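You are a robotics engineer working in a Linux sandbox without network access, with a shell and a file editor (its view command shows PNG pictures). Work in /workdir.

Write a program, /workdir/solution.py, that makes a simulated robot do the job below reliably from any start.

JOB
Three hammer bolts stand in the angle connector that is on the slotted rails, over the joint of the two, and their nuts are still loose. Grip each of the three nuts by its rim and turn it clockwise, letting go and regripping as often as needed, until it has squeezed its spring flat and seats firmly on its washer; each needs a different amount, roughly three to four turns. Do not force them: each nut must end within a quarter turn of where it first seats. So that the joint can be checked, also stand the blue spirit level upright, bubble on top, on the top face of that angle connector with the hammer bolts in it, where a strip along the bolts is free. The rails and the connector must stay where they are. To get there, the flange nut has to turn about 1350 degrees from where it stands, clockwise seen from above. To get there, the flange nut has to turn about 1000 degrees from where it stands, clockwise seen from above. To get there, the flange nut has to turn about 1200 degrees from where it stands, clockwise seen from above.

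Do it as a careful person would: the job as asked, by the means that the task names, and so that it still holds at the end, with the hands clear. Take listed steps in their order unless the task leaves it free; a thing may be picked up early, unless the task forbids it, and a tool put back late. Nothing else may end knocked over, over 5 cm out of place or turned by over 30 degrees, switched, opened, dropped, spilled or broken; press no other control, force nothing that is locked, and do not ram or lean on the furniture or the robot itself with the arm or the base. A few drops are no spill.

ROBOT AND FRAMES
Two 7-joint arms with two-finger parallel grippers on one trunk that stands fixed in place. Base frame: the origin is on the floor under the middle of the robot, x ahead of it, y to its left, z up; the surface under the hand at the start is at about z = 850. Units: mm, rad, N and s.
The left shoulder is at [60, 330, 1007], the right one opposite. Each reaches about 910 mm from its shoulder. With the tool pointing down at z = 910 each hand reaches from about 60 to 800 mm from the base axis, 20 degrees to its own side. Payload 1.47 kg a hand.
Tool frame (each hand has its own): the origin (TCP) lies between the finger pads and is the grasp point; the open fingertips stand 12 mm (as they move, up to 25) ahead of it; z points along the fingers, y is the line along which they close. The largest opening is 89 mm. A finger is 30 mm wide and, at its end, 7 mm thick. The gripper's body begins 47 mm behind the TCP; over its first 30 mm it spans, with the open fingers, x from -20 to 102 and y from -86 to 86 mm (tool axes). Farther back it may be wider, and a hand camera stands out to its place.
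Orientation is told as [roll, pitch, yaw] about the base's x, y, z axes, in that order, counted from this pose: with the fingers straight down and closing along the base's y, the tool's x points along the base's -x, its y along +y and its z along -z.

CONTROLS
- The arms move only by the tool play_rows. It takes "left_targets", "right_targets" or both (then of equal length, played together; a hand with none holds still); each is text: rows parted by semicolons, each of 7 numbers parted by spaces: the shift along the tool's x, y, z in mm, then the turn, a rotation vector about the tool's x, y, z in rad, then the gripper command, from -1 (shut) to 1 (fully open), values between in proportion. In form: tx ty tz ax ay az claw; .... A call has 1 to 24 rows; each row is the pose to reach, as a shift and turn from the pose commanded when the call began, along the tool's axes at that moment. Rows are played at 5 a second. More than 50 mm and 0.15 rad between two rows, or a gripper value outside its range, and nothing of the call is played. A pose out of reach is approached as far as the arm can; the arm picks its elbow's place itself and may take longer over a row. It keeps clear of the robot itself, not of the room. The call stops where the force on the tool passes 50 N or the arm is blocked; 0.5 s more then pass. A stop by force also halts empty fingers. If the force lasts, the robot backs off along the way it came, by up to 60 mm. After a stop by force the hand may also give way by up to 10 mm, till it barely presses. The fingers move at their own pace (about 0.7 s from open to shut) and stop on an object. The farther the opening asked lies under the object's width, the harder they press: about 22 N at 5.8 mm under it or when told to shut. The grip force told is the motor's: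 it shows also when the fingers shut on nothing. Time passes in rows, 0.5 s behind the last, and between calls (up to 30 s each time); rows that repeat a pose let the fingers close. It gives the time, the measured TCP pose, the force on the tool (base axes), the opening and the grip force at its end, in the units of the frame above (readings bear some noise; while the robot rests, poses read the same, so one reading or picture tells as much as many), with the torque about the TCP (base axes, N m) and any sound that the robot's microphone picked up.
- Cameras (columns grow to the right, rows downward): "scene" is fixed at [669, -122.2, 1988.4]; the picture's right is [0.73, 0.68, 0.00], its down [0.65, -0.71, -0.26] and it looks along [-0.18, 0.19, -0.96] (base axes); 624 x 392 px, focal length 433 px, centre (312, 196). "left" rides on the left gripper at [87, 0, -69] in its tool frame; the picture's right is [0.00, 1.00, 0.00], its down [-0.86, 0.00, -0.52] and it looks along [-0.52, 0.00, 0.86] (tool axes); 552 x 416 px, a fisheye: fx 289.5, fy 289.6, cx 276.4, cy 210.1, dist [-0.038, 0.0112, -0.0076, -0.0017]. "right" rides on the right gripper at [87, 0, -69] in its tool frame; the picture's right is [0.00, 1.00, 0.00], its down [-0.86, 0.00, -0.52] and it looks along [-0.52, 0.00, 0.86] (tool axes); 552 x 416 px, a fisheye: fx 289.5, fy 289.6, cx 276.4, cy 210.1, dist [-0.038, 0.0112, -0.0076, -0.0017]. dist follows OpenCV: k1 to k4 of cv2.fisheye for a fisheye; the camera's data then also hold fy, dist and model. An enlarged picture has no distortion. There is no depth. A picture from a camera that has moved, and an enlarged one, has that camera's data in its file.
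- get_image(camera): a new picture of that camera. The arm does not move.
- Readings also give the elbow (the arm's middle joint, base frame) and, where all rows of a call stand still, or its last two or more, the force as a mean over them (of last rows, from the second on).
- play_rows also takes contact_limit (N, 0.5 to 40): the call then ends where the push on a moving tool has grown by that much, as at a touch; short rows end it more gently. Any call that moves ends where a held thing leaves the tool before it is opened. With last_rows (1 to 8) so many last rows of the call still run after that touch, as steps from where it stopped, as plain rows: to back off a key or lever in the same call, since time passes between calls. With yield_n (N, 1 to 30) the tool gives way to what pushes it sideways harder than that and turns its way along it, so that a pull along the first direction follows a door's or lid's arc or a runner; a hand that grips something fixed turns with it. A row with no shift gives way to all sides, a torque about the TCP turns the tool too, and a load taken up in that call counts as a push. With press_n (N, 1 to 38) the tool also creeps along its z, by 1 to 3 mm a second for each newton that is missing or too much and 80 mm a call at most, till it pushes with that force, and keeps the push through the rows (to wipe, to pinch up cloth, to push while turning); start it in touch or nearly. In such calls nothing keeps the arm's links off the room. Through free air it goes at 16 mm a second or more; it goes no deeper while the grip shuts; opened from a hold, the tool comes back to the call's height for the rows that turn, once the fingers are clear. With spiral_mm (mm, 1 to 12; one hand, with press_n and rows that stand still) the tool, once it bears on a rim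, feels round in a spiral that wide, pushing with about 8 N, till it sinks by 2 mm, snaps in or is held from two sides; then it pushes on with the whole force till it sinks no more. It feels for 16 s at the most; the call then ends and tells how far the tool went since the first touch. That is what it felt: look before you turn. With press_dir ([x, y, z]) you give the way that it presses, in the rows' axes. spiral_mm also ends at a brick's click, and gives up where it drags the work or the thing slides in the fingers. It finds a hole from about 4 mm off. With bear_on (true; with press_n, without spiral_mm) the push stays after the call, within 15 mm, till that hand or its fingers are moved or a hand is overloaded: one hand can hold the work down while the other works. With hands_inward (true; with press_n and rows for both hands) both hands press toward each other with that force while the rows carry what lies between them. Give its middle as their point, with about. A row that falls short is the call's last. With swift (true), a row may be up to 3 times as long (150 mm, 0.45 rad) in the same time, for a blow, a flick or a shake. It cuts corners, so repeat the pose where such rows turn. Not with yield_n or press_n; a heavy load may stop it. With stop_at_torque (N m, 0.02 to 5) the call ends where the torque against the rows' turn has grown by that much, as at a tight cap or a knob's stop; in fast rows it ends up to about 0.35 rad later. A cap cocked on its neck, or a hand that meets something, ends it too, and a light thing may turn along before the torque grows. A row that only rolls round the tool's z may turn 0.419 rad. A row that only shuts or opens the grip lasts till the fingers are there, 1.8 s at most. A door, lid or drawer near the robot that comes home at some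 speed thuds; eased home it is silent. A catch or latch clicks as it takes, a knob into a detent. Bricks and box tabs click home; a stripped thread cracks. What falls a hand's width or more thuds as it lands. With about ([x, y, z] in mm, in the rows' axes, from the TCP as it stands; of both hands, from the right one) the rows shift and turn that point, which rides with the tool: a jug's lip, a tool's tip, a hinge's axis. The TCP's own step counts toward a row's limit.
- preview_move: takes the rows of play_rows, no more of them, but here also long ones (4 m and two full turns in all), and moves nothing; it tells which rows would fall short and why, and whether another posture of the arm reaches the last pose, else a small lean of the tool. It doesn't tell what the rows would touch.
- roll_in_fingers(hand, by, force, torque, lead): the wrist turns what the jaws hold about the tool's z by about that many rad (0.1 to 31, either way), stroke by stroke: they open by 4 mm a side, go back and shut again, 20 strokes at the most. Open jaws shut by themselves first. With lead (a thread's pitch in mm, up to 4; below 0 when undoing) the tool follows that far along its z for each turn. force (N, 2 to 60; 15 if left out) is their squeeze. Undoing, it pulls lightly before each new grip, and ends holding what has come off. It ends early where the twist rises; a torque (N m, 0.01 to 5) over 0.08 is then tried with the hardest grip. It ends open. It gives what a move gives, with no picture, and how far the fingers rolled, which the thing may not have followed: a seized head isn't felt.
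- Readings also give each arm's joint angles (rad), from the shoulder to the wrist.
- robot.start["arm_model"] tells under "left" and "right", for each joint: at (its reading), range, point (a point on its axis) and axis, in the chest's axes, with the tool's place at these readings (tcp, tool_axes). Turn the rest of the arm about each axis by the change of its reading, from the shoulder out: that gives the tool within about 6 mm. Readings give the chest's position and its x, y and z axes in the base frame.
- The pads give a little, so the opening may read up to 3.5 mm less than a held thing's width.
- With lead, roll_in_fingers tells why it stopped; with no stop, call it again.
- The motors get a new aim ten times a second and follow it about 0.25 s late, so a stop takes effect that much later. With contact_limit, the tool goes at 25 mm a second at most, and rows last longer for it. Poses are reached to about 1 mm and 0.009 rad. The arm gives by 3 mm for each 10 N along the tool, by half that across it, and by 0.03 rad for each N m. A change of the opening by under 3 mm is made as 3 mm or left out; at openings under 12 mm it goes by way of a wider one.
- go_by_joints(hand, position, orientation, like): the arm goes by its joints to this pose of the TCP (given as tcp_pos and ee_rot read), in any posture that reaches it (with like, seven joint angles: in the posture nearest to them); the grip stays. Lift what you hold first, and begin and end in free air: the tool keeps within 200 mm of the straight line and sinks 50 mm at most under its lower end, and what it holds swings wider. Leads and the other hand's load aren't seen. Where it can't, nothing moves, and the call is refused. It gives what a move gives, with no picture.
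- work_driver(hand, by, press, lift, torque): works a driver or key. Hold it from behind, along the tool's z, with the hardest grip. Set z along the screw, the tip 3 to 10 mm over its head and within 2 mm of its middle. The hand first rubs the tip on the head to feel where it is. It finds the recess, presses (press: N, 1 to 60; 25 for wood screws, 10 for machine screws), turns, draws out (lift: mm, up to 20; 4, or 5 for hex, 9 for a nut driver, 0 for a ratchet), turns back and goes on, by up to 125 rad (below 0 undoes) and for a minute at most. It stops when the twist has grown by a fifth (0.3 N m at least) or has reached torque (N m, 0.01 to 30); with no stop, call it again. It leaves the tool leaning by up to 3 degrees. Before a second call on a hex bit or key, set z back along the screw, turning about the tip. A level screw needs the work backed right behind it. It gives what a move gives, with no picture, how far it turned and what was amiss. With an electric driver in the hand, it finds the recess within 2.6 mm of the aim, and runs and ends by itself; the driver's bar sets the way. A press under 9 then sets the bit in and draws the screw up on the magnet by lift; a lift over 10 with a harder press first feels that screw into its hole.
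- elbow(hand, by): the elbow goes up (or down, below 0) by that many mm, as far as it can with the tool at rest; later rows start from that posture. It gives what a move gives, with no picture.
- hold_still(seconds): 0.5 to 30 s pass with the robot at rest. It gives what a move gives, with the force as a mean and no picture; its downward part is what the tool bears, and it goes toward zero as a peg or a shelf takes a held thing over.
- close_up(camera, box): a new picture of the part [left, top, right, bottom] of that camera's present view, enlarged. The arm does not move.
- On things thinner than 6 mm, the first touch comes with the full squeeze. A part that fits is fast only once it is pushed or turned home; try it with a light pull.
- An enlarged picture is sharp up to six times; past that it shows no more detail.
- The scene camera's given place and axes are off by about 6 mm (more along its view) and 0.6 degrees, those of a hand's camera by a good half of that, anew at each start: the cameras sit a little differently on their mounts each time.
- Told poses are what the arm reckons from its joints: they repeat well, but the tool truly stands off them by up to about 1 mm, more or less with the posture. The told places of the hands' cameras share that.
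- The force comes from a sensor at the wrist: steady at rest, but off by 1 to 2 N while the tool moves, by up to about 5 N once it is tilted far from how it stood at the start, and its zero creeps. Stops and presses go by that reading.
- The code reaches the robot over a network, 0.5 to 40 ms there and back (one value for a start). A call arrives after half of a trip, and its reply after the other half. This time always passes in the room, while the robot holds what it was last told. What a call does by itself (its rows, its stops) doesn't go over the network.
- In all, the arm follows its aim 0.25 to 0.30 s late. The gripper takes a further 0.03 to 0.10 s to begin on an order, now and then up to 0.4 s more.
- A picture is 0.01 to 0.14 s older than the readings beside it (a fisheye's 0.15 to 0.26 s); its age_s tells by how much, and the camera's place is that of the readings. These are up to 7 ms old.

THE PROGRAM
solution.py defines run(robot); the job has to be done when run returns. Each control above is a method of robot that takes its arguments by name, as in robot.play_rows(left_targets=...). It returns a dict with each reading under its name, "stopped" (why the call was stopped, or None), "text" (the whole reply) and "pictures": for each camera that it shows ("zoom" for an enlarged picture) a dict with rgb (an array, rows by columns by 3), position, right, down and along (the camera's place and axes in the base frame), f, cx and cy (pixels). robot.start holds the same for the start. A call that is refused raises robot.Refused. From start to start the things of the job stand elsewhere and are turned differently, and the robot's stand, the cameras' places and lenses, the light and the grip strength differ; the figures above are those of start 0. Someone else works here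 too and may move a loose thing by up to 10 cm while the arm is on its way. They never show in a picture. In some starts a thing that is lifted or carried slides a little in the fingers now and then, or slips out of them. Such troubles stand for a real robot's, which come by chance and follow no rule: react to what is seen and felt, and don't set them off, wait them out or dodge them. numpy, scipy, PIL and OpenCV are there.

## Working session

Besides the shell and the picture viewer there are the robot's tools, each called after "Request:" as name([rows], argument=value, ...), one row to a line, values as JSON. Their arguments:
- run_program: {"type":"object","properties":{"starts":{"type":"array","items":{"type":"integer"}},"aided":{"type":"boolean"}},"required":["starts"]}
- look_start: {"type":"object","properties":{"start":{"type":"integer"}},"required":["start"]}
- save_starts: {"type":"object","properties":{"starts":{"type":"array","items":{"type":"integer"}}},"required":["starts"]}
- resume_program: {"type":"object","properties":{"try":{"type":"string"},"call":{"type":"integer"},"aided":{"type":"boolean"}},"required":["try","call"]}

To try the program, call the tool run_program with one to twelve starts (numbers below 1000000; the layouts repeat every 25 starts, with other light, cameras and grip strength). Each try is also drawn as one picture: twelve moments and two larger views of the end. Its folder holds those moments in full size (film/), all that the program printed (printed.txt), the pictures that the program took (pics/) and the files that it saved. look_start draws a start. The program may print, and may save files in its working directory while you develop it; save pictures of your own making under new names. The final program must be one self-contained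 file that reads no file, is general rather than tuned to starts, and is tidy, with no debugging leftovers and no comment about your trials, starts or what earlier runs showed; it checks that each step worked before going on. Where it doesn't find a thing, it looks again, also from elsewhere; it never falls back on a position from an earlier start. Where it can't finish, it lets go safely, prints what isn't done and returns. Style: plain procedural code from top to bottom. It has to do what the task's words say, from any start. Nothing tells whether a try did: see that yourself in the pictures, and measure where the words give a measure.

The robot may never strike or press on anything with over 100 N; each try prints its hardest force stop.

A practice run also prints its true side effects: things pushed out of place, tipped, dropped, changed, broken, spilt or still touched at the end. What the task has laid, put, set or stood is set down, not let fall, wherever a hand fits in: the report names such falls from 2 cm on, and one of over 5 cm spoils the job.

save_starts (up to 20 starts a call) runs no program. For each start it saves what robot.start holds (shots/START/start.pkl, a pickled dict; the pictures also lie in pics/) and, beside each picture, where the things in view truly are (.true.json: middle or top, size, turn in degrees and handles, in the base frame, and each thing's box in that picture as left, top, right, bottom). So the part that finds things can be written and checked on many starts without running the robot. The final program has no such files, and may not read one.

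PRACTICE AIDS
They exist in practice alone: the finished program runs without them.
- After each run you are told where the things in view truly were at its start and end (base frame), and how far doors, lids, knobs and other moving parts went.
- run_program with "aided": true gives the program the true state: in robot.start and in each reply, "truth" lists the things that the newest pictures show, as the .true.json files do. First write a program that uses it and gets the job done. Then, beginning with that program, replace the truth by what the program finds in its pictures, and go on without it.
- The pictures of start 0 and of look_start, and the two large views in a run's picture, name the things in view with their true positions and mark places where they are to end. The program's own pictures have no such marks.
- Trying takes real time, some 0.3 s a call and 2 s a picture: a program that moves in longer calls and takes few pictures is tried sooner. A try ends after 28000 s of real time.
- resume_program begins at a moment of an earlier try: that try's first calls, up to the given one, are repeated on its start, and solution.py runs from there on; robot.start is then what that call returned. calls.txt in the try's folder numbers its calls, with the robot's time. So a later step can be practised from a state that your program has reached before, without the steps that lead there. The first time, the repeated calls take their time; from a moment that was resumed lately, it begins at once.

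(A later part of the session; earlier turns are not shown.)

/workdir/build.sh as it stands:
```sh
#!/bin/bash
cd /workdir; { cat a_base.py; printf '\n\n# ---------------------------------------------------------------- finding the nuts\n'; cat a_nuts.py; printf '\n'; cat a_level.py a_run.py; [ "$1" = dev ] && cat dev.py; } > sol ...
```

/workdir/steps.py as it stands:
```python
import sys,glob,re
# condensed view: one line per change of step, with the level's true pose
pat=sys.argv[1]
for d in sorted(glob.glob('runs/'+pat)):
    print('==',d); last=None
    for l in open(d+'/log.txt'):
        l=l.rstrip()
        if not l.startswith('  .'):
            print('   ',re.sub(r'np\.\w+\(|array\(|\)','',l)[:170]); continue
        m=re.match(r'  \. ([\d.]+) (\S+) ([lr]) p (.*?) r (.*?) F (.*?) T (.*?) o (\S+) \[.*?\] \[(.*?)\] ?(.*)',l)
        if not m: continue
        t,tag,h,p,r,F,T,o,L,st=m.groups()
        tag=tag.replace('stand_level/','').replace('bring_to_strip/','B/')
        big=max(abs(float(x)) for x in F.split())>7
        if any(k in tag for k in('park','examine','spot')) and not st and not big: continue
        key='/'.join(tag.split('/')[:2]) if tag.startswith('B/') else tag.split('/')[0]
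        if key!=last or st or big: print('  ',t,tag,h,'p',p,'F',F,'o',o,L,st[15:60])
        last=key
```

Request:
run_program(starts=[522,523,524,525,526,527,528,529,530,531,532,533])

```text
start 522: the program ran to its end; ended at 311 s after 186 calls; force stops 0; side effects: none; picture: runs/028_start522/film.png
truly, at the start (base frame, mm): flange nut middle [453.0, -52.0, 975.0], turned to 700.0 degrees (shut 0.0, open 2051.0); flange nut middle [451.0, 48.0, 974.0], turned to 1050.0 degrees (shut 0.0, open 2051.0); flange nut middle [450.0, 148.0, 975.0], turned to 850.0 degrees (shut 0.0, open 2051.0); spirit level middle [639.0, -35.0, 876.0], turned 116.0 degrees; angle connector middle [434.0, 123.0, 916.0], turned 90.0 degrees; sprung washer middle [450.0, 148.0, 961.0], slid to 8.0 (shut 0.0, open 18.0); hammer bolt middle [450.0, 148.0, 965.0], turned 90.0 degrees; sprung washer middle [451.0, 48.0, 961.0], slid to 8.0 (shut 0.0, open 18.0); hammer bolt middle [451.0, 48.0, 965.0], turned 91.0 degrees; sprung washer middle [453.0, -52.0, 961.0], slid to 8.0 (shut 0.0, open 18.0); hammer bolt middle [453.0, -52.0, 965.0], turned 91.0 degrees; slotted rail middle [450.0, 391.0, 900.0], turned 90.0 degrees; slotted rail middle [455.0, -192.0, 900.0], turned 91.0 degrees
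truly, at the end (base frame, mm): flange nut middle [453.0, -52.0, 969.0], turned to 2055.5 degrees (shut 0.0, open 2051.0); flange nut middle [451.0, 48.0, 969.0], turned to 2053.9 degrees (shut 0.0, open 2051.0); flange nut middle [450.0, 148.0, 969.0], turned to 2054.4 degrees (shut 0.0, open 2051.0); spirit level middle [412.0, 123.0, 984.0], turned 91.0 degrees; angle connector middle [434.0, 123.0, 916.0], turned 90.0 degrees; slotted rail middle [450.0, 391.0, 900.0], turned 90.0 degrees; direction switch middle [566.0, -523.0, 1013.0], slid to 5.0 (shut -5.0, open 5.0); impact wrench middle [577.0, -529.0, 993.0], turned -95.0 degrees; pack release key middle [522.0, -524.0, 921.0], slid to -0.0 (shut 0.0, open 4.0); sprung washer middle [450.0, 148.0, 961.0], slid to 7.9 (shut 0.0, open 18.0); hammer bolt middle [450.0, 148.0, 965.0], turned 86.0 degrees; slotted rail middle [455.0, -192.0, 900.0], turned 91.0 degrees
truly, parts that move: flange nut turns from 0 (shut) to 2051 (open) degrees: 700 at the start, 700 to 700 on the way, 700 at the end; flange nut turns from 0 (shut) to 2051 (open) degrees: 1050 at the start, 1050 to 1050.8 on the way, 1050.8 at the end; flange nut turns from 0 (shut) to 2051 (open) degrees: 850 at the start, 850 to 850 on the way, 850 at the end; sprung washer slides from 0 (shut) to 18 (open) mm: 8 at the start, -0 to 8 on the way, 7.9 at the end; direction switch slides from -5 (shut) to 5 (open) mm: 5 at the start, 5 to 5 on the way, 5 at the end; pack release key slides from 0 (shut) to 4 (open) mm: -0 at the start, -0 to -0 on the way, -0 at the end; wrench trigger slides from 0 (shut) to 8 (open) mm: -0 at the start, -0 to -0 on the way, -0 at the end; flange nut turns from 0 (shut) to 3703 (open) degrees: -0 at the start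, -0 to -0 on the way, -0 at the end
The nuts are seated and the level stands on the connector.

start 523: the program ran to its end; ended at 335 s after 200 calls; force stops 0; side effects: none; picture: runs/028_start523/film.png
truly, at the start (base frame, mm): flange nut middle [453.0, -102.0, 975.0], turned to 700.0 degrees (shut 0.0, open 2051.0); flange nut middle [451.0, -2.0, 974.0], turned to 1050.0 degrees (shut 0.0, open 2051.0); flange nut middle [450.0, 98.0, 975.0], turned to 850.0 degrees (shut 0.0, open 2051.0); spirit level middle [747.0, 35.0, 876.0], turned -163.0 degrees; angle connector middle [434.0, 73.0, 916.0], turned 90.0 degrees; sprung washer middle [450.0, 98.0, 961.0], slid to 8.0 (shut 0.0, open 18.0); hammer bolt middle [450.0, 98.0, 965.0], turned 90.0 degrees; sprung washer middle [453.0, -102.0, 961.0], slid to 8.0 (shut 0.0, open 18.0); hammer bolt middle [453.0, -102.0, 965.0], turned 91.0 degrees; sprung washer middle [451.0, -2.0, 961.0], slid to 8.0 (shut 0.0, open 18.0); hammer bolt middle [451.0, -2.0, 965.0], turned 91.0 degrees; slotted rail middle [455.0, -242.0, 900.0], turned 91.0 degrees; slotted rail middle [450.0, 341.0, 900.0], turned 90.0 degrees
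truly, at the end (base frame, mm): flange nut middle [453.0, -103.0, 969.0], turned to 2056.4 degrees (shut 0.0, open 2051.0); flange nut middle [451.0, -2.0, 969.0], turned to 2054.5 degrees (shut 0.0, open 2051.0); flange nut middle [450.0, 98.0, 969.0], turned to 2054.6 degrees (shut 0.0, open 2051.0); spirit level middle [411.0, 73.0, 984.0], turned -89.0 degrees; angle connector middle [433.0, 73.0, 916.0], turned 91.0 degrees; slotted rail middle [450.0, 341.0, 900.0], turned 90.0 degrees; direction switch middle [566.0, -573.0, 1013.0], slid to 5.0 (shut -5.0, open 5.0); impact wrench middle [577.0, -579.0, 993.0], turned -95.0 degrees; slotted rail middle [455.0, -242.0, 900.0], turned 91.0 degrees; pack release key middle [522.0, -574.0, 921.0], slid to -0.0 (shut 0.0, open 4.0)
truly, parts that move: flange nut turns from 0 (shut) to 2051 (open) degrees: 700 at the start, 700 to 700 on the way, 700 at the end; flange nut turns from 0 (shut) to 2051 (open) degrees: 1050 at the start, 1047.2 to 1050 on the way, 1047.2 at the end; flange nut turns from 0 (shut) to 2051 (open) degrees: 850 at the start, 850 to 850 on the way, 850 at the end; sprung washer slides from 0 (shut) to 18 (open) mm: 8 at the start, -0 to 8 on the way, 7.9 at the end; direction switch slides from -5 (shut) to 5 (open) mm: 5 at the start, 5 to 5 on the way, 5 at the end; pack release key slides from 0 (shut) to 4 (open) mm: -0 at the start, -0 to -0 on the way, -0 at the end; wrench trigger slides from 0 (shut) to 8 (open) mm: -0 at the start, -0 to -0 on the way, -0 at the end; flange nut turns from 0 (shut) to 3703 (open) degrees: -0 at the start, -0 to -0 on the way, -0 at the end
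The nuts are seated and the level stands on the connector.

start 524: the program ran to its end; ended at 308 s after 186 calls; force stops 0; side effects: none; picture: runs/028_start524/film.png
truly, at the start (base frame, mm): flange nut middle [453.0, -52.0, 975.0], turned to 700.0 degrees (shut 0.0, open 2051.0); flange nut middle [451.0, 48.0, 974.0], turned to 1050.0 degrees (shut 0.0, open 2051.0); flange nut middle [450.0, 148.0, 975.0], turned to 850.0 degrees (shut 0.0, open 2051.0); spirit level middle [599.0, -46.0, 876.0], turned 98.0 degrees; angle connector middle [434.0, 123.0, 916.0], turned 90.0 degrees; sprung washer middle [453.0, -52.0, 961.0], slid to 8.0 (shut 0.0, open 18.0); hammer bolt middle [453.0, -52.0, 965.0], turned 91.0 degrees; sprung washer middle [450.0, 148.0, 961.0], slid to 8.0 (shut 0.0, open 18.0); hammer bolt middle [450.0, 148.0, 965.0], turned 90.0 degrees; sprung washer middle [451.0, 48.0, 961.0], slid to 8.0 (shut 0.0, open 18.0); hammer bolt middle [451.0, 48.0, 965.0], turned 91.0 degrees; slotted rail middle [455.0, -192.0, 900.0], turned 91.0 degrees; slotted rail middle [450.0, 391.0, 900.0], turned 90.0 degrees
truly, at the end (base frame, mm): flange nut middle [453.0, -52.0, 969.0], turned to 2056.1 degrees (shut 0.0, open 2051.0); flange nut middle [451.0, 48.0, 969.0], turned to 2054.0 degrees (shut 0.0, open 2051.0); flange nut middle [450.0, 148.0, 969.0], turned to 2055.3 degrees (shut 0.0, open 2051.0); spirit level middle [412.0, 124.0, 984.0], turned 91.0 degrees; angle connector middle [434.0, 123.0, 916.0], turned 90.0 degrees; slotted rail middle [450.0, 391.0, 900.0], turned 90.0 degrees; direction switch middle [567.0, -523.0, 1013.0], slid to 5.0 (shut -5.0, open 5.0); impact wrench middle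 [577.0, -529.0, 993.0], turned -95.0 degrees; pack release key middle [522.0, -524.0, 921.0], slid to -0.0 (shut 0.0, open 4.0); sprung washer middle [450.0, 148.0, 961.0], slid to 7.9 (shut 0.0, open 18.0); hammer bolt middle [450.0, 148.0, 965.0], turned 87.0 degrees; slotted rail middle [455.0, -192.0, 900.0], turned 91.0 degrees
truly, parts that move: flange nut turns from 0 (shut) to 2051 (open) degrees: 700 at the start, 700 to 700 on the way, 700 at the end; flange nut turns from 0 (shut) to 2051 (open) degrees: 1050 at the start, 1050 to 1051.1 on the way, 1051.1 at the end; flange nut turns from 0 (shut) to 2051 (open) degrees: 850 at the start, 844.8 to 850 on the way, 844.8 at the end; sprung washer slides from 0 (shut) to 18 (open) mm: 8 at the start, -0 to 8 on the way, 7.9 at the end; direction switch slides from -5 (shut) to 5 (open) mm: 5 at the start, 5 to 5 on the way, 5 at the end; pack release key slides from 0 (shut) to 4 (open) mm: -0 at the start, -0 to -0 on the way, -0 at the end; wrench trigger slides from 0 (shut) to 8 (open) mm: -0 at the start, -0 to -0 on the way, -0 at the end; flange nut turns from 0 (shut) to 3703 (open) degrees: -0 at the start, -0 to -0 on the way, -0 at the end
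The nuts are seated and the level stands on the connector.

start 525: the program ran to its end; ended at 327 s after 200 calls; force stops 0; side effects: none; picture: runs/028_start525/film.png
truly, at the start (base frame, mm): flange nut middle [453.0, -52.0, 975.0], turned to 700.0 degrees (shut 0.0, open 2051.0); flange nut middle [451.0, 48.0, 974.0], turned to 1050.0 degrees (shut 0.0, open 2051.0); flange nut middle [450.0, 148.0, 975.0], turned to 850.0 degrees (shut 0.0, open 2051.0); spirit level middle [821.0, 218.0, 876.0], turned 130.0 degrees; angle connector middle [434.0, 123.0, 916.0], turned 90.0 degrees; sprung washer middle [453.0, -52.0, 961.0], slid to 8.0 (shut 0.0, open 18.0); hammer bolt middle [453.0, -52.0, 965.0], turned 91.0 degrees; sprung washer middle [451.0, 48.0, 961.0], slid to 8.0 (shut 0.0, open 18.0); hammer bolt middle [451.0, 48.0, 965.0], turned 91.0 degrees; sprung washer middle [450.0, 148.0, 961.0], slid to 8.0 (shut 0.0, open 18.0); hammer bolt middle [450.0, 148.0, 965.0], turned 90.0 degrees; slotted rail middle [455.0, -192.0, 900.0], turned 91.0 degrees; slotted rail middle [450.0, 391.0, 900.0], turned 90.0 degrees
truly, at the end (base frame, mm): flange nut middle [453.0, -52.0, 969.0], turned to 2055.6 degrees (shut 0.0, open 2051.0); flange nut middle [451.0, 48.0, 969.0], turned to 2054.2 degrees (shut 0.0, open 2051.0); flange nut middle [450.0, 148.0, 969.0], turned to 2054.8 degrees (shut 0.0, open 2051.0); spirit level middle [414.0, 123.0, 984.0], turned 91.0 degrees; angle connector middle [434.0, 123.0, 916.0], turned 90.0 degrees; slotted rail middle [450.0, 391.0, 900.0], turned 90.0 degrees; direction switch middle [567.0, -523.0, 1013.0], slid to 5.0 (shut -5.0, open 5.0); impact wrench middle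 [577.0, -529.0, 993.0], turned -95.0 degrees; pack release key middle [522.0, -524.0, 921.0], slid to -0.0 (shut 0.0, open 4.0); sprung washer middle [450.0, 148.0, 961.0], slid to 7.9 (shut 0.0, open 18.0); hammer bolt middle [450.0, 148.0, 965.0], turned 87.0 degrees; slotted rail middle [455.0, -192.0, 900.0], turned 91.0 degrees
truly, parts that move: flange nut turns from 0 (shut) to 2051 (open) degrees: 700 at the start, 700 to 700 on the way, 700 at the end; flange nut turns from 0 (shut) to 2051 (open) degrees: 1050 at the start, 1050 to 1050.7 on the way, 1050.7 at the end; flange nut turns from 0 (shut) to 2051 (open) degrees: 850 at the start, 843.8 to 850 on the way, 843.8 at the end; sprung washer slides from 0 (shut) to 18 (open) mm: 8 at the start, -0 to 8 on the way, 7.9 at the end; direction switch slides from -5 (shut) to 5 (open) mm: 5 at the start, 5 to 5 on the way, 5 at the end; pack release key slides from 0 (shut) to 4 (open) mm: -0 at the start, -0 to -0 on the way, -0 at the end; wrench trigger slides from 0 (shut) to 8 (open) mm: -0 at the start, -0 to -0 on the way, -0 at the end; flange nut turns from 0 (shut) to 3703 (open) degrees: -0 at the start, -0 to -0 on the way, -0 at the end
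The nuts are seated and the level stands on the connector.

start 526: the program ran to its end; ended at 332 s after 201 calls; force stops 0; side effects: none; picture: runs/028_start526/film.png
truly, at the start (base frame, mm): flange nut middle [453.0, -152.0, 975.0], turned to 700.0 degrees (shut 0.0, open 2051.0); flange nut middle [451.0, -52.0, 974.0], turned to 1050.0 degrees (shut 0.0, open 2051.0); flange nut middle [450.0, 48.0, 975.0], turned to 850.0 degrees (shut 0.0, open 2051.0); spirit level middle [714.0, -64.0, 876.0], turned 45.0 degrees; angle connector middle [434.0, 23.0, 916.0], turned 90.0 degrees; sprung washer middle [450.0, 48.0, 961.0], slid to 8.0 (shut 0.0, open 18.0); hammer bolt middle [450.0, 48.0, 965.0], turned 90.0 degrees; sprung washer middle [451.0, -52.0, 961.0], slid to 8.0 (shut 0.0, open 18.0); hammer bolt middle [451.0, -52.0, 965.0], turned 91.0 degrees; sprung washer middle [453.0, -152.0, 961.0], slid to 8.0 (shut 0.0, open 18.0); hammer bolt middle [453.0, -152.0, 965.0], turned 91.0 degrees; slotted rail middle [450.0, 291.0, 900.0], turned 90.0 degrees
truly, at the end (base frame, mm): flange nut middle [453.0, -151.0, 969.0], turned to 2054.5 degrees (shut 0.0, open 2051.0); flange nut middle [451.0, -52.0, 969.0], turned to 2054.9 degrees (shut 0.0, open 2051.0); flange nut middle [450.0, 49.0, 969.0], turned to 2055.4 degrees (shut 0.0, open 2051.0); spirit level middle [414.0, 22.0, 984.0], turned 91.0 degrees; angle connector middle [434.0, 23.0, 916.0], turned 90.0 degrees; slotted rail middle [450.0, 291.0, 900.0], turned 90.0 degrees; slotted rail middle [455.0, -292.0, 900.0], turned 91.0 degrees; sprung washer middle [453.0, -151.0, 961.0], slid to 7.9 (shut 0.0, open 18.0); hammer bolt middle [453.0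, -151.0, 965.0], turned 90.0 degrees; direction switch middle [566.0, -623.0, 1013.0], slid to 5.0 (shut -5.0, open 5.0); impact wrench middle [577.0, -629.0, 993.0], turned -95.0 degrees
truly, parts that move: flange nut turns from 0 (shut) to 2051 (open) degrees: 700 at the start, 700 to 700.3 on the way, 700.3 at the end; flange nut turns from 0 (shut) to 2051 (open) degrees: 1050 at the start, 1050 to 1050.1 on the way, 1050.1 at the end; flange nut turns from 0 (shut) to 2051 (open) degrees: 850 at the start, 849.4 to 850 on the way, 849.4 at the end; sprung washer slides from 0 (shut) to 18 (open) mm: 8 at the start, -0 to 8 on the way, 7.9 at the end; direction switch slides from -5 (shut) to 5 (open) mm: 5 at the start, 5 to 5 on the way, 5 at the end; flange nut turns from 0 (shut) to 3703 (open) degrees: -0 at the start, -0 to -0 on the way, -0 at the end; pack release key slides from 0 (shut) to 4 (open) mm: -0 at the start, -0 to -0 on the way, -0 at the end; flange nut turns from 0 (shut) to 2051 (open) degrees: 881.1 at the start, 881.1 to 882.4 on the way, 882.4 at the end
The nuts are seated and the level stands on the connector.

start 527: the program ran to its end; ended at 538 s after 334 calls; force stops 0; side effects: none; picture: runs/028_start527/film.png
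truly, at the start (base frame, mm): flange nut middle [403.0, -102.0, 975.0], turned to 700.0 degrees (shut 0.0, open 2051.0); flange nut middle [401.0, -2.0, 974.0], turned to 1050.0 degrees (shut 0.0, open 2051.0); flange nut middle [400.0, 98.0, 975.0], turned to 850.0 degrees (shut 0.0, open 2051.0); spirit level middle [810.0, 142.0, 876.0], turned -13.0 degrees; angle connector middle [384.0, 73.0, 916.0], turned 90.0 degrees; sprung washer middle [403.0, -102.0, 961.0], slid to 8.0 (shut 0.0, open 18.0); hammer bolt middle [403.0, -102.0, 965.0], turned 91.0 degrees; sprung washer middle [401.0, -2.0, 961.0], slid to 8.0 (shut 0.0, open 18.0); hammer bolt middle [401.0, -2.0, 965.0], turned 91.0 degrees; sprung washer middle [400.0, 98.0, 961.0], slid to 8.0 (shut 0.0, open 18.0); hammer bolt middle [400.0, 98.0, 965.0], turned 90.0 degrees; slotted rail middle [405.0, -242.0, 900.0], turned 91.0 degrees
truly, at the end (base frame, mm): flange nut middle [402.0, -102.0, 969.0], turned to 2053.7 degrees (shut 0.0, open 2051.0); flange nut middle [402.0, -2.0, 969.0], turned to 2054.1 degrees (shut 0.0, open 2051.0); flange nut middle [401.0, 98.0, 969.0], turned to 2055.4 degrees (shut 0.0, open 2051.0); spirit level middle [364.0, 70.0, 984.0], turned -89.0 degrees; angle connector middle [385.0, 73.0, 916.0], turned 90.0 degrees; slotted rail middle [400.0, 341.0, 900.0], turned 90.0 degrees; direction switch middle [516.0, -573.0, 1013.0], slid to 5.0 (shut -5.0, open 5.0); impact wrench middle [527.0, -579.0, 993.0], turned -95.0 degrees; slotted rail middle [405.0, -242.0, 900.0], turned 91.0 degrees; pack release key middle [472.0, -574.0, 921.0], slid to -0.0 (shut 0.0, open 4.0); sprung washer middle [402.0, -102.0, 961.0], slid to 7.9 (shut 0.0, open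 18.0); hammer bolt middle [402.0, -102.0, 965.0], turned 91.0 degrees; sprung washer middle [401.0, 98.0, 961.0], slid to 7.9 (shut 0.0, open 18.0); hammer bolt middle [401.0, 98.0, 965.0], turned 86.0 degrees
truly, parts that move: flange nut turns from 0 (shut) to 2051 (open) degrees: 700 at the start, 700 to 700 on the way, 700 at the end; flange nut turns from 0 (shut) to 2051 (open) degrees: 1050 at the start, 1042.9 to 1050 on the way, 1042.9 at the end; flange nut turns from 0 (shut) to 2051 (open) degrees: 850 at the start, 850 to 850 on the way, 850 at the end; sprung washer slides from 0 (shut) to 18 (open) mm: 8 at the start, -0 to 8 on the way, 7.9 at the end; direction switch slides from -5 (shut) to 5 (open) mm: 5 at the start, 5 to 5 on the way, 5 at the end; wrench trigger slides from 0 (shut) to 8 (open) mm: -0 at the start, -0 to -0 on the way, -0 at the end; pack release key slides from 0 (shut) to 4 (open) mm: -0 at the start, -0 to -0 on the way, -0 at the end; flange nut turns from 0 (shut) to 3703 (open) degrees: -0 at the start, -0 to -0 on the way, -0 at the end
The nuts are seated and the level stands on the connector.

start 528: the program ran to its end; ended at 336 s after 205 calls; force stops 0; side effects: none; picture: runs/028_start528/film.png
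truly, at the start (base frame, mm): flange nut middle [453.0, -2.0, 975.0], turned to 700.0 degrees (shut 0.0, open 2051.0); flange nut middle [451.0, 98.0, 974.0], turned to 1050.0 degrees (shut 0.0, open 2051.0); flange nut middle [450.0, 198.0, 975.0], turned to 850.0 degrees (shut 0.0, open 2051.0); spirit level middle [809.0, 230.0, 876.0], turned -65.0 degrees; angle connector middle [434.0, 173.0, 916.0], turned 90.0 degrees; sprung washer middle [453.0, -2.0, 961.0], slid to 8.0 (shut 0.0, open 18.0); hammer bolt middle [453.0, -2.0, 965.0], turned 91.0 degrees; sprung washer middle [451.0, 98.0, 961.0], slid to 8.0 (shut 0.0, open 18.0); hammer bolt middle [451.0, 98.0, 965.0], turned 91.0 degrees; sprung washer middle [450.0, 198.0, 961.0], slid to 8.0 (shut 0.0, open 18.0); hammer bolt middle [450.0, 198.0, 965.0], turned 90.0 degrees; slotted rail middle [455.0, -142.0, 900.0], turned 91.0 degrees; slotted rail middle [450.0, 441.0, 900.0], turned 90.0 degrees
truly, at the end (base frame, mm): flange nut middle [453.0, -2.0, 969.0], turned to 2056.3 degrees (shut 0.0, open 2051.0); flange nut middle [451.0, 98.0, 969.0], turned to 2054.0 degrees (shut 0.0, open 2051.0); flange nut middle [450.0, 199.0, 969.0], turned to 2054.5 degrees (shut 0.0, open 2051.0); spirit level middle [413.0, 173.0, 984.0], turned -89.0 degrees; angle connector middle [434.0, 173.0, 916.0], turned 90.0 degrees; slotted rail middle [450.0, 441.0, 900.0], turned 90.0 degrees; direction switch middle [566.0, -473.0, 1013.0], slid to 5.0 (shut -5.0, open 5.0); impact wrench middle [577.0, -479.0, 993.0], turned -95.0 degrees; sprung washer middle [450.0, 199.0, 961.0], slid to 7.9 (shut 0.0, open 18.0); hammer bolt middle [450.0, 199.0, 965.0], turned 86.0 degrees; pack release key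 middle [522.0, -474.0, 921.0], slid to -0.0 (shut 0.0, open 4.0)
truly, parts that move: flange nut turns from 0 (shut) to 2051 (open) degrees: 700 at the start, 700 to 700 on the way, 700 at the end; flange nut turns from 0 (shut) to 2051 (open) degrees: 1050 at the start, 1050 to 1050 on the way, 1050 at the end; flange nut turns from 0 (shut) to 2051 (open) degrees: 850 at the start, 850 to 850 on the way, 850 at the end; sprung washer slides from 0 (shut) to 18 (open) mm: 8 at the start, -0 to 8 on the way, 7.9 at the end; direction switch slides from -5 (shut) to 5 (open) mm: 5 at the start, 5 to 5 on the way, 5 at the end; pack release key slides from 0 (shut) to 4 (open) mm: -0 at the start, -0 to -0 on the way, -0 at the end; wrench trigger slides from 0 (shut) to 8 (open) mm: -0 at the start, -0 to -0 on the way, -0 at the end; flange nut turns from 0 (shut) to 3703 (open) degrees: -0 at the start, -0 to -0 on the way, -0 at the end
The nuts are seated and the level stands on the connector.

start 529: the program ran to its end; ended at 611 s after 347 calls; force stops 0; side effects: none; picture: runs/028_start529/film.png
truly, at the start (base frame, mm): flange nut middle [503.0, -202.0, 975.0], turned to 700.0 degrees (shut 0.0, open 2051.0); flange nut middle [501.0, -102.0, 974.0], turned to 1050.0 degrees (shut 0.0, open 2051.0); flange nut middle [500.0, -2.0, 975.0], turned to 850.0 degrees (shut 0.0, open 2051.0); spirit level middle [833.0, 91.0, 876.0], turned 117.0 degrees; angle connector middle [484.0, -27.0, 916.0], turned 90.0 degrees; sprung washer middle [500.0, -2.0, 961.0], slid to 8.0 (shut 0.0, open 18.0); hammer bolt middle [500.0, -2.0, 965.0], turned 90.0 degrees; sprung washer middle [501.0, -102.0, 961.0], slid to 8.0 (shut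 0.0, open 18.0); hammer bolt middle [501.0, -102.0, 965.0], turned 91.0 degrees; slotted rail middle [500.0, 241.0, 900.0], turned 90.0 degrees; sprung washer middle [503.0, -202.0, 961.0], slid to 8.0 (shut 0.0, open 18.0); hammer bolt middle [503.0, -202.0, 965.0], turned 91.0 degrees; slotted rail middle [505.0, -342.0, 900.0], turned 91.0 degrees
truly, at the end (base frame, mm): flange nut middle [503.0, -202.0, 969.0], turned to 2054.5 degrees (shut 0.0, open 2051.0); flange nut middle [501.0, -102.0, 969.0], turned to 2054.7 degrees (shut 0.0, open 2051.0); flange nut middle [500.0, -2.0, 969.0], turned to 2054.8 degrees (shut 0.0, open 2051.0); spirit level middle [463.0, -28.0, 984.0], turned -89.0 degrees; angle connector middle [484.0, -27.0, 916.0], turned 90.0 degrees; slotted rail middle [505.0, -342.0, 900.0], turned 91.0 degrees; sprung washer middle [503.0, -202.0, 961.0], slid to 7.9 (shut 0.0, open 18.0); hammer bolt middle [503.0, -202.0, 965.0], turned 90.0 degrees; slotted rail middle [500.0, 241.0, 900.0], turned 90.0 degrees
truly, parts that move: flange nut turns from 0 (shut) to 2051 (open) degrees: 700 at the start, 700 to 700 on the way, 700 at the end; flange nut turns from 0 (shut) to 2051 (open) degrees: 1050 at the start, 1050 to 1050 on the way, 1050 at the end; flange nut turns from 0 (shut) to 2051 (open) degrees: 850 at the start, 850 to 850 on the way, 850 at the end; sprung washer slides from 0 (shut) to 18 (open) mm: 8 at the start, -0 to 8 on the way, 7.9 at the end; direction switch slides from -5 (shut) to 5 (open) mm: 5 at the start, 5 to 5 on the way, 5 at the end; flange nut turns from 0 (shut) to 3703 (open) degrees: -0 at the start, -0 to -0 on the way, -0 at the end; pack release key slides from 0 (shut) to 4 (open) mm: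 -0 at the start, -0 to -0 on the way, -0 at the end; flange nut turns from 0 (shut) to 2051 (open) degrees: 879.8 at the start, 879.8 to 879.9 on the way, 879.9 at the end
The nuts are seated and the level stands on the connector.

start 530: the program ran to its end; ended at 306 s after 186 calls; force stops 0; side effects: none; picture: runs/028_start530/film.png
truly, at the start (base frame, mm): flange nut middle [403.0, -102.0, 975.0], turned to 700.0 degrees (shut 0.0, open 2051.0); flange nut middle [401.0, -2.0, 974.0], turned to 1050.0 degrees (shut 0.0, open 2051.0); flange nut middle [400.0, 98.0, 975.0], turned to 850.0 degrees (shut 0.0, open 2051.0); spirit level middle [628.0, 37.0, 876.0], turned -88.0 degrees; angle connector middle [384.0, 73.0, 916.0], turned 90.0 degrees; sprung washer middle [403.0, -102.0, 961.0], slid to 8.0 (shut 0.0, open 18.0); hammer bolt middle [403.0, -102.0, 965.0], turned 91.0 degrees; sprung washer middle [401.0, -2.0, 961.0], slid to 8.0 (shut 0.0, open 18.0); hammer bolt middle [401.0, -2.0, 965.0], turned 91.0 degrees; sprung washer middle [400.0, 98.0, 961.0], slid to 8.0 (shut 0.0, open 18.0); hammer bolt middle [400.0, 98.0, 965.0], turned 90.0 degrees; slotted rail middle [405.0, -242.0, 900.0], turned 91.0 degrees; slotted rail middle [400.0, 341.0, 900.0], turned 90.0 degrees
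truly, at the end (base frame, mm): flange nut middle [403.0, -103.0, 969.0], turned to 2054.9 degrees (shut 0.0, open 2051.0); flange nut middle [401.0, -3.0, 969.0], turned to 2054.4 degrees (shut 0.0, open 2051.0); flange nut middle [400.0, 97.0, 969.0], turned to 2057.1 degrees (shut 0.0, open 2051.0); spirit level middle [363.0, 72.0, 984.0], turned -89.0 degrees; angle connector middle [385.0, 72.0, 916.0], turned 90.0 degrees; slotted rail middle [400.0, 341.0, 900.0], turned 90.0 degrees; direction switch middle [517.0, -573.0, 1013.0], slid to 5.0 (shut -5.0, open 5.0); impact wrench middle [527.0, -579.0, 993.0], turned -95.0 degrees; slotted rail middle [405.0, -242.0, 900.0], turned 91.0 degrees; pack release key middle [472.0, -574.0, 921.0], slid to -0.0 (shut 0.0, open 4.0); sprung washer middle [403.0, -103.0, 961.0], slid to 7.9 (shut 0.0, open 18.0); hammer bolt middle [403.0, -103.0, 965.0], turned 90.0 degrees; sprung washer middle [400.0, 97.0, 961.0], slid to 7.9 (shut 0.0, open 18.0); hammer bolt middle [400.0, 97.0, 965.0], turned 86.0 degrees
truly, parts that move: flange nut turns from 0 (shut) to 2051 (open) degrees: 700 at the start, 700 to 700 on the way, 700 at the end; flange nut turns from 0 (shut) to 2051 (open) degrees: 1050 at the start, 1050 to 1050 on the way, 1050 at the end; flange nut turns from 0 (shut) to 2051 (open) degrees: 850 at the start, 850 to 850 on the way, 850 at the end; sprung washer slides from 0 (shut) to 18 (open) mm: 8 at the start, 7.9 to 8 on the way, 7.9 at the end; direction switch slides from -5 (shut) to 5 (open) mm: 5 at the start, 5 to 5 on the way, 5 at the end; wrench trigger slides from 0 (shut) to 8 (open) mm: -0 at the start, -0 to -0 on the way, -0 at the end; pack release key slides from 0 (shut) to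 4 (open) mm: -0 at the start, -0 to -0 on the way, -0 at the end; flange nut turns from 0 (shut) to 3703 (open) degrees: -0 at the start, -0 to -0 on the way, -0 at the end
The nuts are seated and the level stands on the connector.

start 531: the program ran to its end; ended at 339 s after 198 calls; force stops 0; side effects: none; picture: runs/028_start531/film.png
truly, at the start (base frame, mm): flange nut middle [503.0, -102.0, 975.0], turned to 700.0 degrees (shut 0.0, open 2051.0); flange nut middle [501.0, -2.0, 974.0], turned to 1050.0 degrees (shut 0.0, open 2051.0); flange nut middle [500.0, 98.0, 975.0], turned to 850.0 degrees (shut 0.0, open 2051.0); spirit level middle [803.0, 104.0, 876.0], turned -6.0 degrees; angle connector middle [484.0, 73.0, 916.0], turned 90.0 degrees; sprung washer middle [500.0, 98.0, 961.0], slid to 8.0 (shut 0.0, open 18.0); sprung washer middle [503.0, -102.0, 961.0], slid to 8.0 (shut 0.0, open 18.0); hammer bolt middle [500.0, 98.0, 965.0], turned 90.0 degrees; hammer bolt middle [503.0, -102.0, 965.0], turned 91.0 degrees; sprung washer middle [501.0, -2.0, 961.0], slid to 8.0 (shut 0.0, open 18.0); hammer bolt middle [501.0, -2.0, 965.0], turned 91.0 degrees; slotted rail middle [500.0, 341.0, 900.0], turned 90.0 degrees; slotted rail middle [505.0, -242.0, 900.0], turned 91.0 degrees
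truly, at the end (base frame, mm): flange nut middle [503.0, -102.0, 969.0], turned to 2058.7 degrees (shut 0.0, open 2051.0); flange nut middle [501.0, -2.0, 969.0], turned to 2057.1 degrees (shut 0.0, open 2051.0); flange nut middle [500.0, 98.0, 969.0], turned to 2055.6 degrees (shut 0.0, open 2051.0); spirit level middle [464.0, 72.0, 984.0], turned -89.0 degrees; angle connector middle [484.0, 73.0, 916.0], turned 90.0 degrees; slotted rail middle [500.0, 341.0, 900.0], turned 90.0 degrees; slotted rail middle [505.0, -242.0, 900.0], turned 91.0 degrees; direction switch middle [617.0, -573.0, 1013.0], slid to 5.0 (shut -5.0, open 5.0)
truly, parts that move: flange nut turns from 0 (shut) to 2051 (open) degrees: 700 at the start, 700 to 700 on the way, 700 at the end; flange nut turns from 0 (shut) to 2051 (open) degrees: 1050 at the start, 1050 to 1050 on the way, 1050 at the end; flange nut turns from 0 (shut) to 2051 (open) degrees: 850 at the start, 850 to 850 on the way, 850 at the end; sprung washer slides from 0 (shut) to 18 (open) mm: 8 at the start, 7.9 to 8 on the way, 7.9 at the end; direction switch slides from -5 (shut) to 5 (open) mm: 5 at the start, 5 to 5 on the way, 5 at the end; flange nut turns from 0 (shut) to 3703 (open) degrees: -0 at the start, -0 to -0 on the way, -0 at the end; flange nut turns from 0 (shut) to 2051 (open) degrees: 700.5 at the start, 700.5 to 700.5 on the way, 700.5 at the end; flange nut turns from 0 (shut) to 2051 (open) degrees: 880 at the start, 880 to 880.6 on the way, 880.6 at the end
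The nuts are seated and the level stands on the connector.

start 532: the program ran to its end; ended at 359 s after 214 calls; force stops 0; side effects: none; picture: runs/028_start532/film.png
truly, at the start (base frame, mm): flange nut middle [503.0, -102.0, 975.0], turned to 700.0 degrees (shut 0.0, open 2051.0); flange nut middle [501.0, -2.0, 974.0], turned to 1050.0 degrees (shut 0.0, open 2051.0); flange nut middle [500.0, 98.0, 975.0], turned to 850.0 degrees (shut 0.0, open 2051.0); spirit level middle [794.0, 110.0, 876.0], turned -33.0 degrees; angle connector middle [484.0, 73.0, 916.0], turned 90.0 degrees; sprung washer middle [500.0, 98.0, 961.0], slid to 8.0 (shut 0.0, open 18.0); hammer bolt middle [500.0, 98.0, 965.0], turned 90.0 degrees; sprung washer middle [501.0, -2.0, 961.0], slid to 8.0 (shut 0.0, open 18.0); hammer bolt middle [501.0, -2.0, 965.0], turned 91.0 degrees; sprung washer middle [503.0, -102.0, 961.0], slid to 8.0 (shut 0.0, open 18.0); hammer bolt middle [503.0, -102.0, 965.0], turned 91.0 degrees; slotted rail middle [500.0, 341.0, 900.0], turned 90.0 degrees
truly, at the end (base frame, mm): flange nut middle [503.0, -102.0, 969.0], turned to 2054.7 degrees (shut 0.0, open 2051.0); flange nut middle [501.0, -2.0, 969.0], turned to 2054.0 degrees (shut 0.0, open 2051.0); flange nut middle [500.0, 98.0, 969.0], turned to 2061.9 degrees (shut 0.0, open 2051.0); spirit level middle [462.0, 71.0, 984.0], turned -89.0 degrees; angle connector middle [484.0, 73.0, 916.0], turned 90.0 degrees; slotted rail middle [500.0, 341.0, 900.0], turned 90.0 degrees; slotted rail middle [505.0, -242.0, 900.0], turned 91.0 degrees; direction switch middle [616.0, -573.0, 1013.0], slid to 5.0 (shut -5.0, open 5.0)
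truly, parts that move: flange nut turns from 0 (shut) to 2051 (open) degrees: 700 at the start, 700 to 700.3 on the way, 700.3 at the end; flange nut turns from 0 (shut) to 2051 (open) degrees: 1050 at the start, 1049.6 to 1050 on the way, 1049.6 at the end; flange nut turns from 0 (shut) to 2051 (open) degrees: 850 at the start, 849.7 to 850 on the way, 849.7 at the end; sprung washer slides from 0 (shut) to 18 (open) mm: 8 at the start, 7.9 to 8 on the way, 7.9 at the end; direction switch slides from -5 (shut) to 5 (open) mm: 5 at the start, 5 to 5 on the way, 5 at the end; flange nut turns from 0 (shut) to 3703 (open) degrees: -0 at the start, -0 to -0 on the way, -0 at the end; flange nut turns from 0 (shut) to 2051 (open) degrees: 881.3 at the start, 881.3 to 881.8 on the way, 881.8 at the end; flange nut turns from 0 (shut) to 2051 (open) degrees: 1074.7 at the start, 1074.7 to 1075.1 on the way, 1075.1 at the end
The nuts are seated and the level stands on the connector.

start 533: the program ran to its end; ended at 328 s after 200 calls; force stops 0; side effects: none; picture: runs/028_start533/film.png
truly, at the start (base frame, mm): flange nut middle [503.0, -2.0, 975.0], turned to 700.0 degrees (shut 0.0, open 2051.0); flange nut middle [501.0, 98.0, 974.0], turned to 1050.0 degrees (shut 0.0, open 2051.0); flange nut middle [500.0, 198.0, 975.0], turned to 850.0 degrees (shut 0.0, open 2051.0); spirit level middle [778.0, 250.0, 876.0], turned -144.0 degrees; angle connector middle [484.0, 173.0, 916.0], turned 90.0 degrees; sprung washer middle [503.0, -2.0, 961.0], slid to 8.0 (shut 0.0, open 18.0); hammer bolt middle [503.0, -2.0, 965.0], turned 91.0 degrees; sprung washer middle [501.0, 98.0, 961.0], slid to 8.0 (shut 0.0, open 18.0); hammer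 bolt middle [501.0, 98.0, 965.0], turned 91.0 degrees; slotted rail middle [505.0, -142.0, 900.0], turned 91.0 degrees; sprung washer middle [500.0, 198.0, 961.0], slid to 8.0 (shut 0.0, open 18.0); hammer bolt middle [500.0, 198.0, 965.0], turned 90.0 degrees
truly, at the end (base frame, mm): flange nut middle [503.0, -2.0, 969.0], turned to 2055.3 degrees (shut 0.0, open 2051.0); flange nut middle [501.0, 98.0, 969.0], turned to 2057.1 degrees (shut 0.0, open 2051.0); flange nut middle [500.0, 198.0, 969.0], turned to 2056.3 degrees (shut 0.0, open 2051.0); spirit level middle [463.0, 173.0, 984.0], turned -89.0 degrees; angle connector middle [484.0, 173.0, 916.0], turned 90.0 degrees; slotted rail middle [500.0, 441.0, 900.0], turned 90.0 degrees; sprung washer middle [500.0, 198.0, 961.0], slid to 7.9 (shut 0.0, open 18.0); hammer bolt middle [500.0, 198.0, 965.0], turned 86.0 degrees; direction switch middle [617.0, -473.0, 1013.0], slid to 5.0 (shut -5.0, open 5.0); impact wrench middle [627.0, -479.0, 993.0], turned -95.0 degrees; pack release key middle [572.0, -474.0, 921.0], slid to -0.0 (shut 0.0, open 4.0)
truly, parts that move: flange nut turns from 0 (shut) to 2051 (open) degrees: 700 at the start, 700 to 700.1 on the way, 700.1 at the end; flange nut turns from 0 (shut) to 2051 (open) degrees: 1050 at the start, 1050 to 1052 on the way, 1052 at the end; flange nut turns from 0 (shut) to 2051 (open) degrees: 850 at the start, 849.7 to 850 on the way, 849.7 at the end; sprung washer slides from 0 (shut) to 18 (open) mm: 8 at the start, -0 to 8 on the way, 7.9 at the end; direction switch slides from -5 (shut) to 5 (open) mm: 5 at the start, 5 to 5 on the way, 5 at the end; pack release key slides from 0 (shut) to 4 (open) mm: -0 at the start, -0 to -0 on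 the way, -0 at the end; flange nut turns from 0 (shut) to 3703 (open) degrees: -0 at the start, -0 to -0 on the way, -0 at the end; flange nut turns from 0 (shut) to 2051 (open) degrees: 880.1 at the start, 880.1 to 880.2 on the way, 880.2 at the end
The nuts are seated and the level stands on the connector.
```

View /workdir/runs/028_start527/film.png

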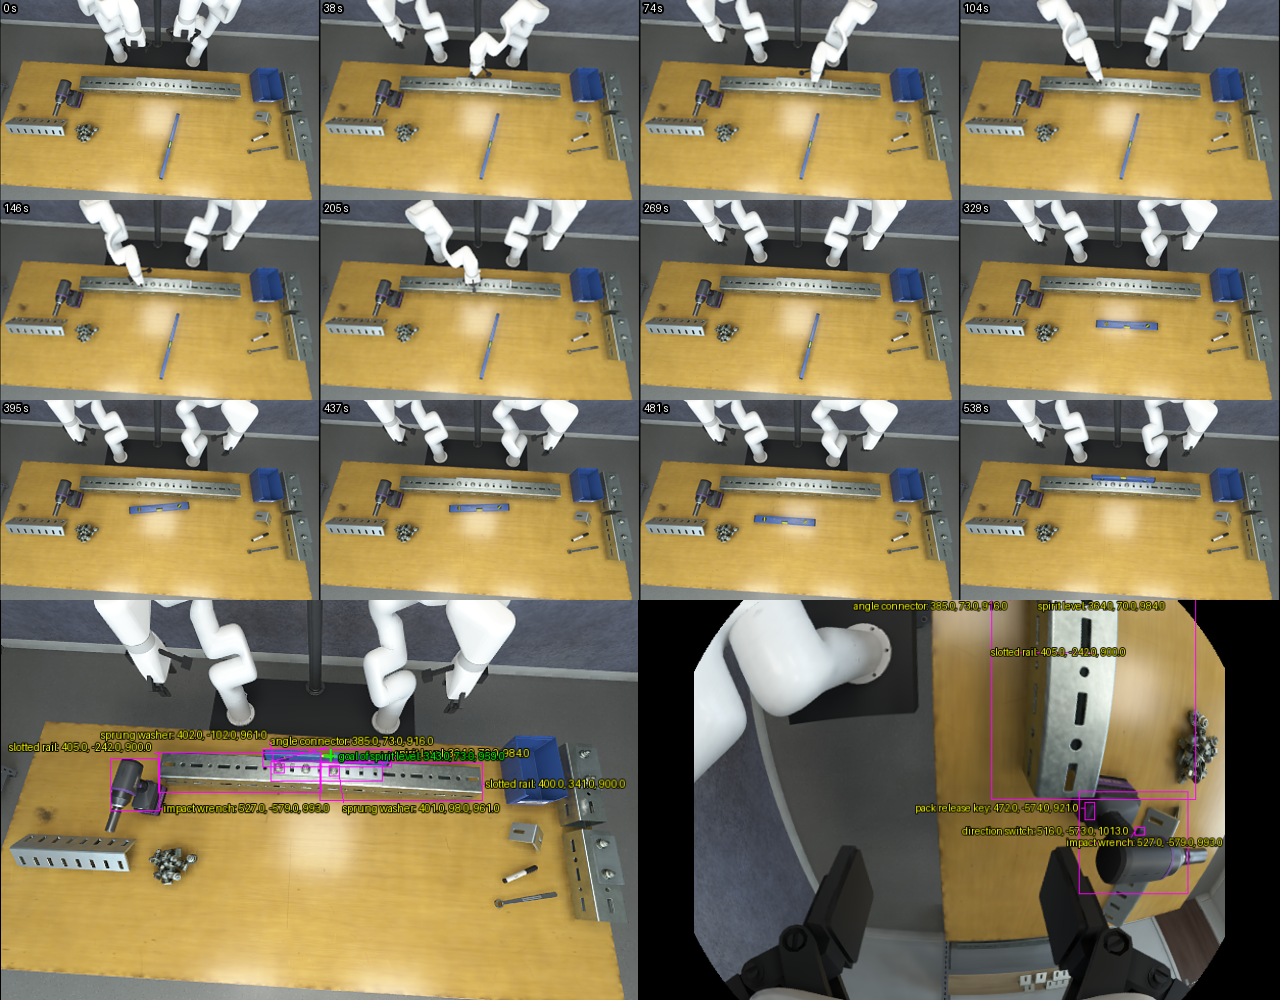

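View /workdir/runs/028_start529/film.png

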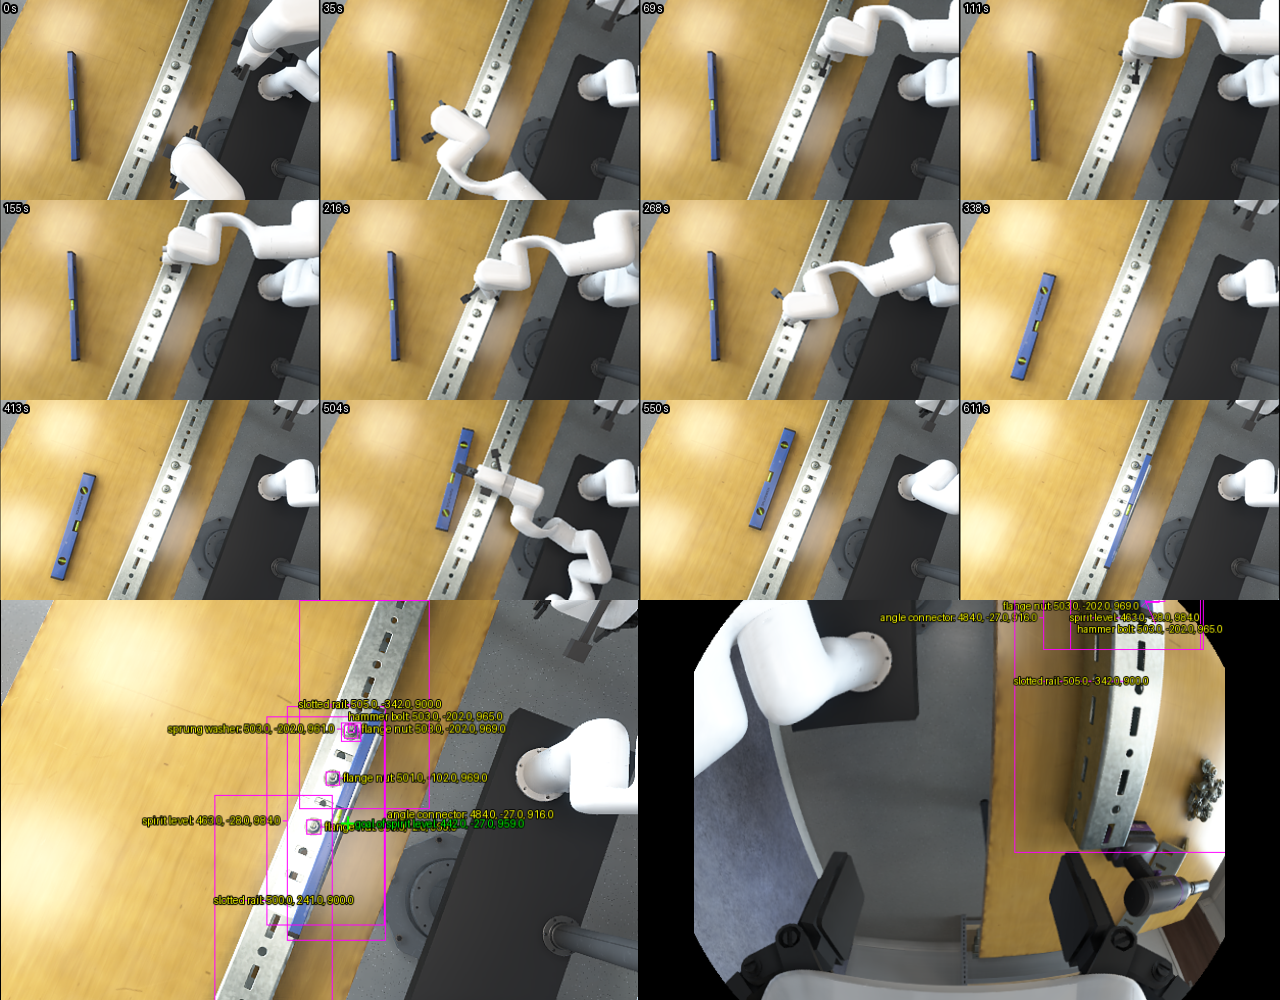

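```bash
cd /workdir && for s in 527 529 532; do echo $s $(ls runs/028_start$s/pics | grep png | sed 's/.png//' | tr '\n' ' '); done
```

```text
527 000_left 000_right 000_scene 003_left 007_right 011_right 013_right 017_right 019_right 023_right 028_left 032_left 197_scene 199_left 211_scene 213_left 228_scene 230_left 242_scene 244_left 258_scene 260_left 276_scene 278_left 286_scene 288_left 302_scene 304_left 311_scene 313_left 325_scene 327_left 343_scene 345_right 376_left
529 000_left 000_right 000_scene 003_left 007_right 011_right 013_right 017_right 019_right 023_right 028_left 032_left 198_scene 200_left 213_scene 215_left 229_scene 231_left 239_scene 241_left 249_scene 251_left 258_scene 260_left 267_scene 269_left 276_scene 278_left 285_scene 287_left 294_scene 296_left 308_scene 310_left 327_scene 329_right 341_scene 343_right 354_scene 356_right 386_right
532 000_left 000_right 000_scene 003_left 008_right 012_right 014_right 018_right 020_right 024_right 029_left 033_left 198_scene 200_left 212_scene 214_left 229_scene 231_left 249_left
```

```bash
cd /workdir && cp solution.py good_028.py && ./build.sh dev && sed -i "s/ o (\\\\S+) \\\\\[/ o (\\\\S+) J [^[]*\\\\[/" steps.py && grep -n "re.match" steps.py
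```

```text
680 solution.py
10:        m=re.match(r'  \. ([\d.]+) (\S+) ([lr]) p (.*?) r (.*?) F (.*?) T (.*?) o (\S+) J [^[]*\[.*?\] \[(.*?)\] ?(.*)',l)
```

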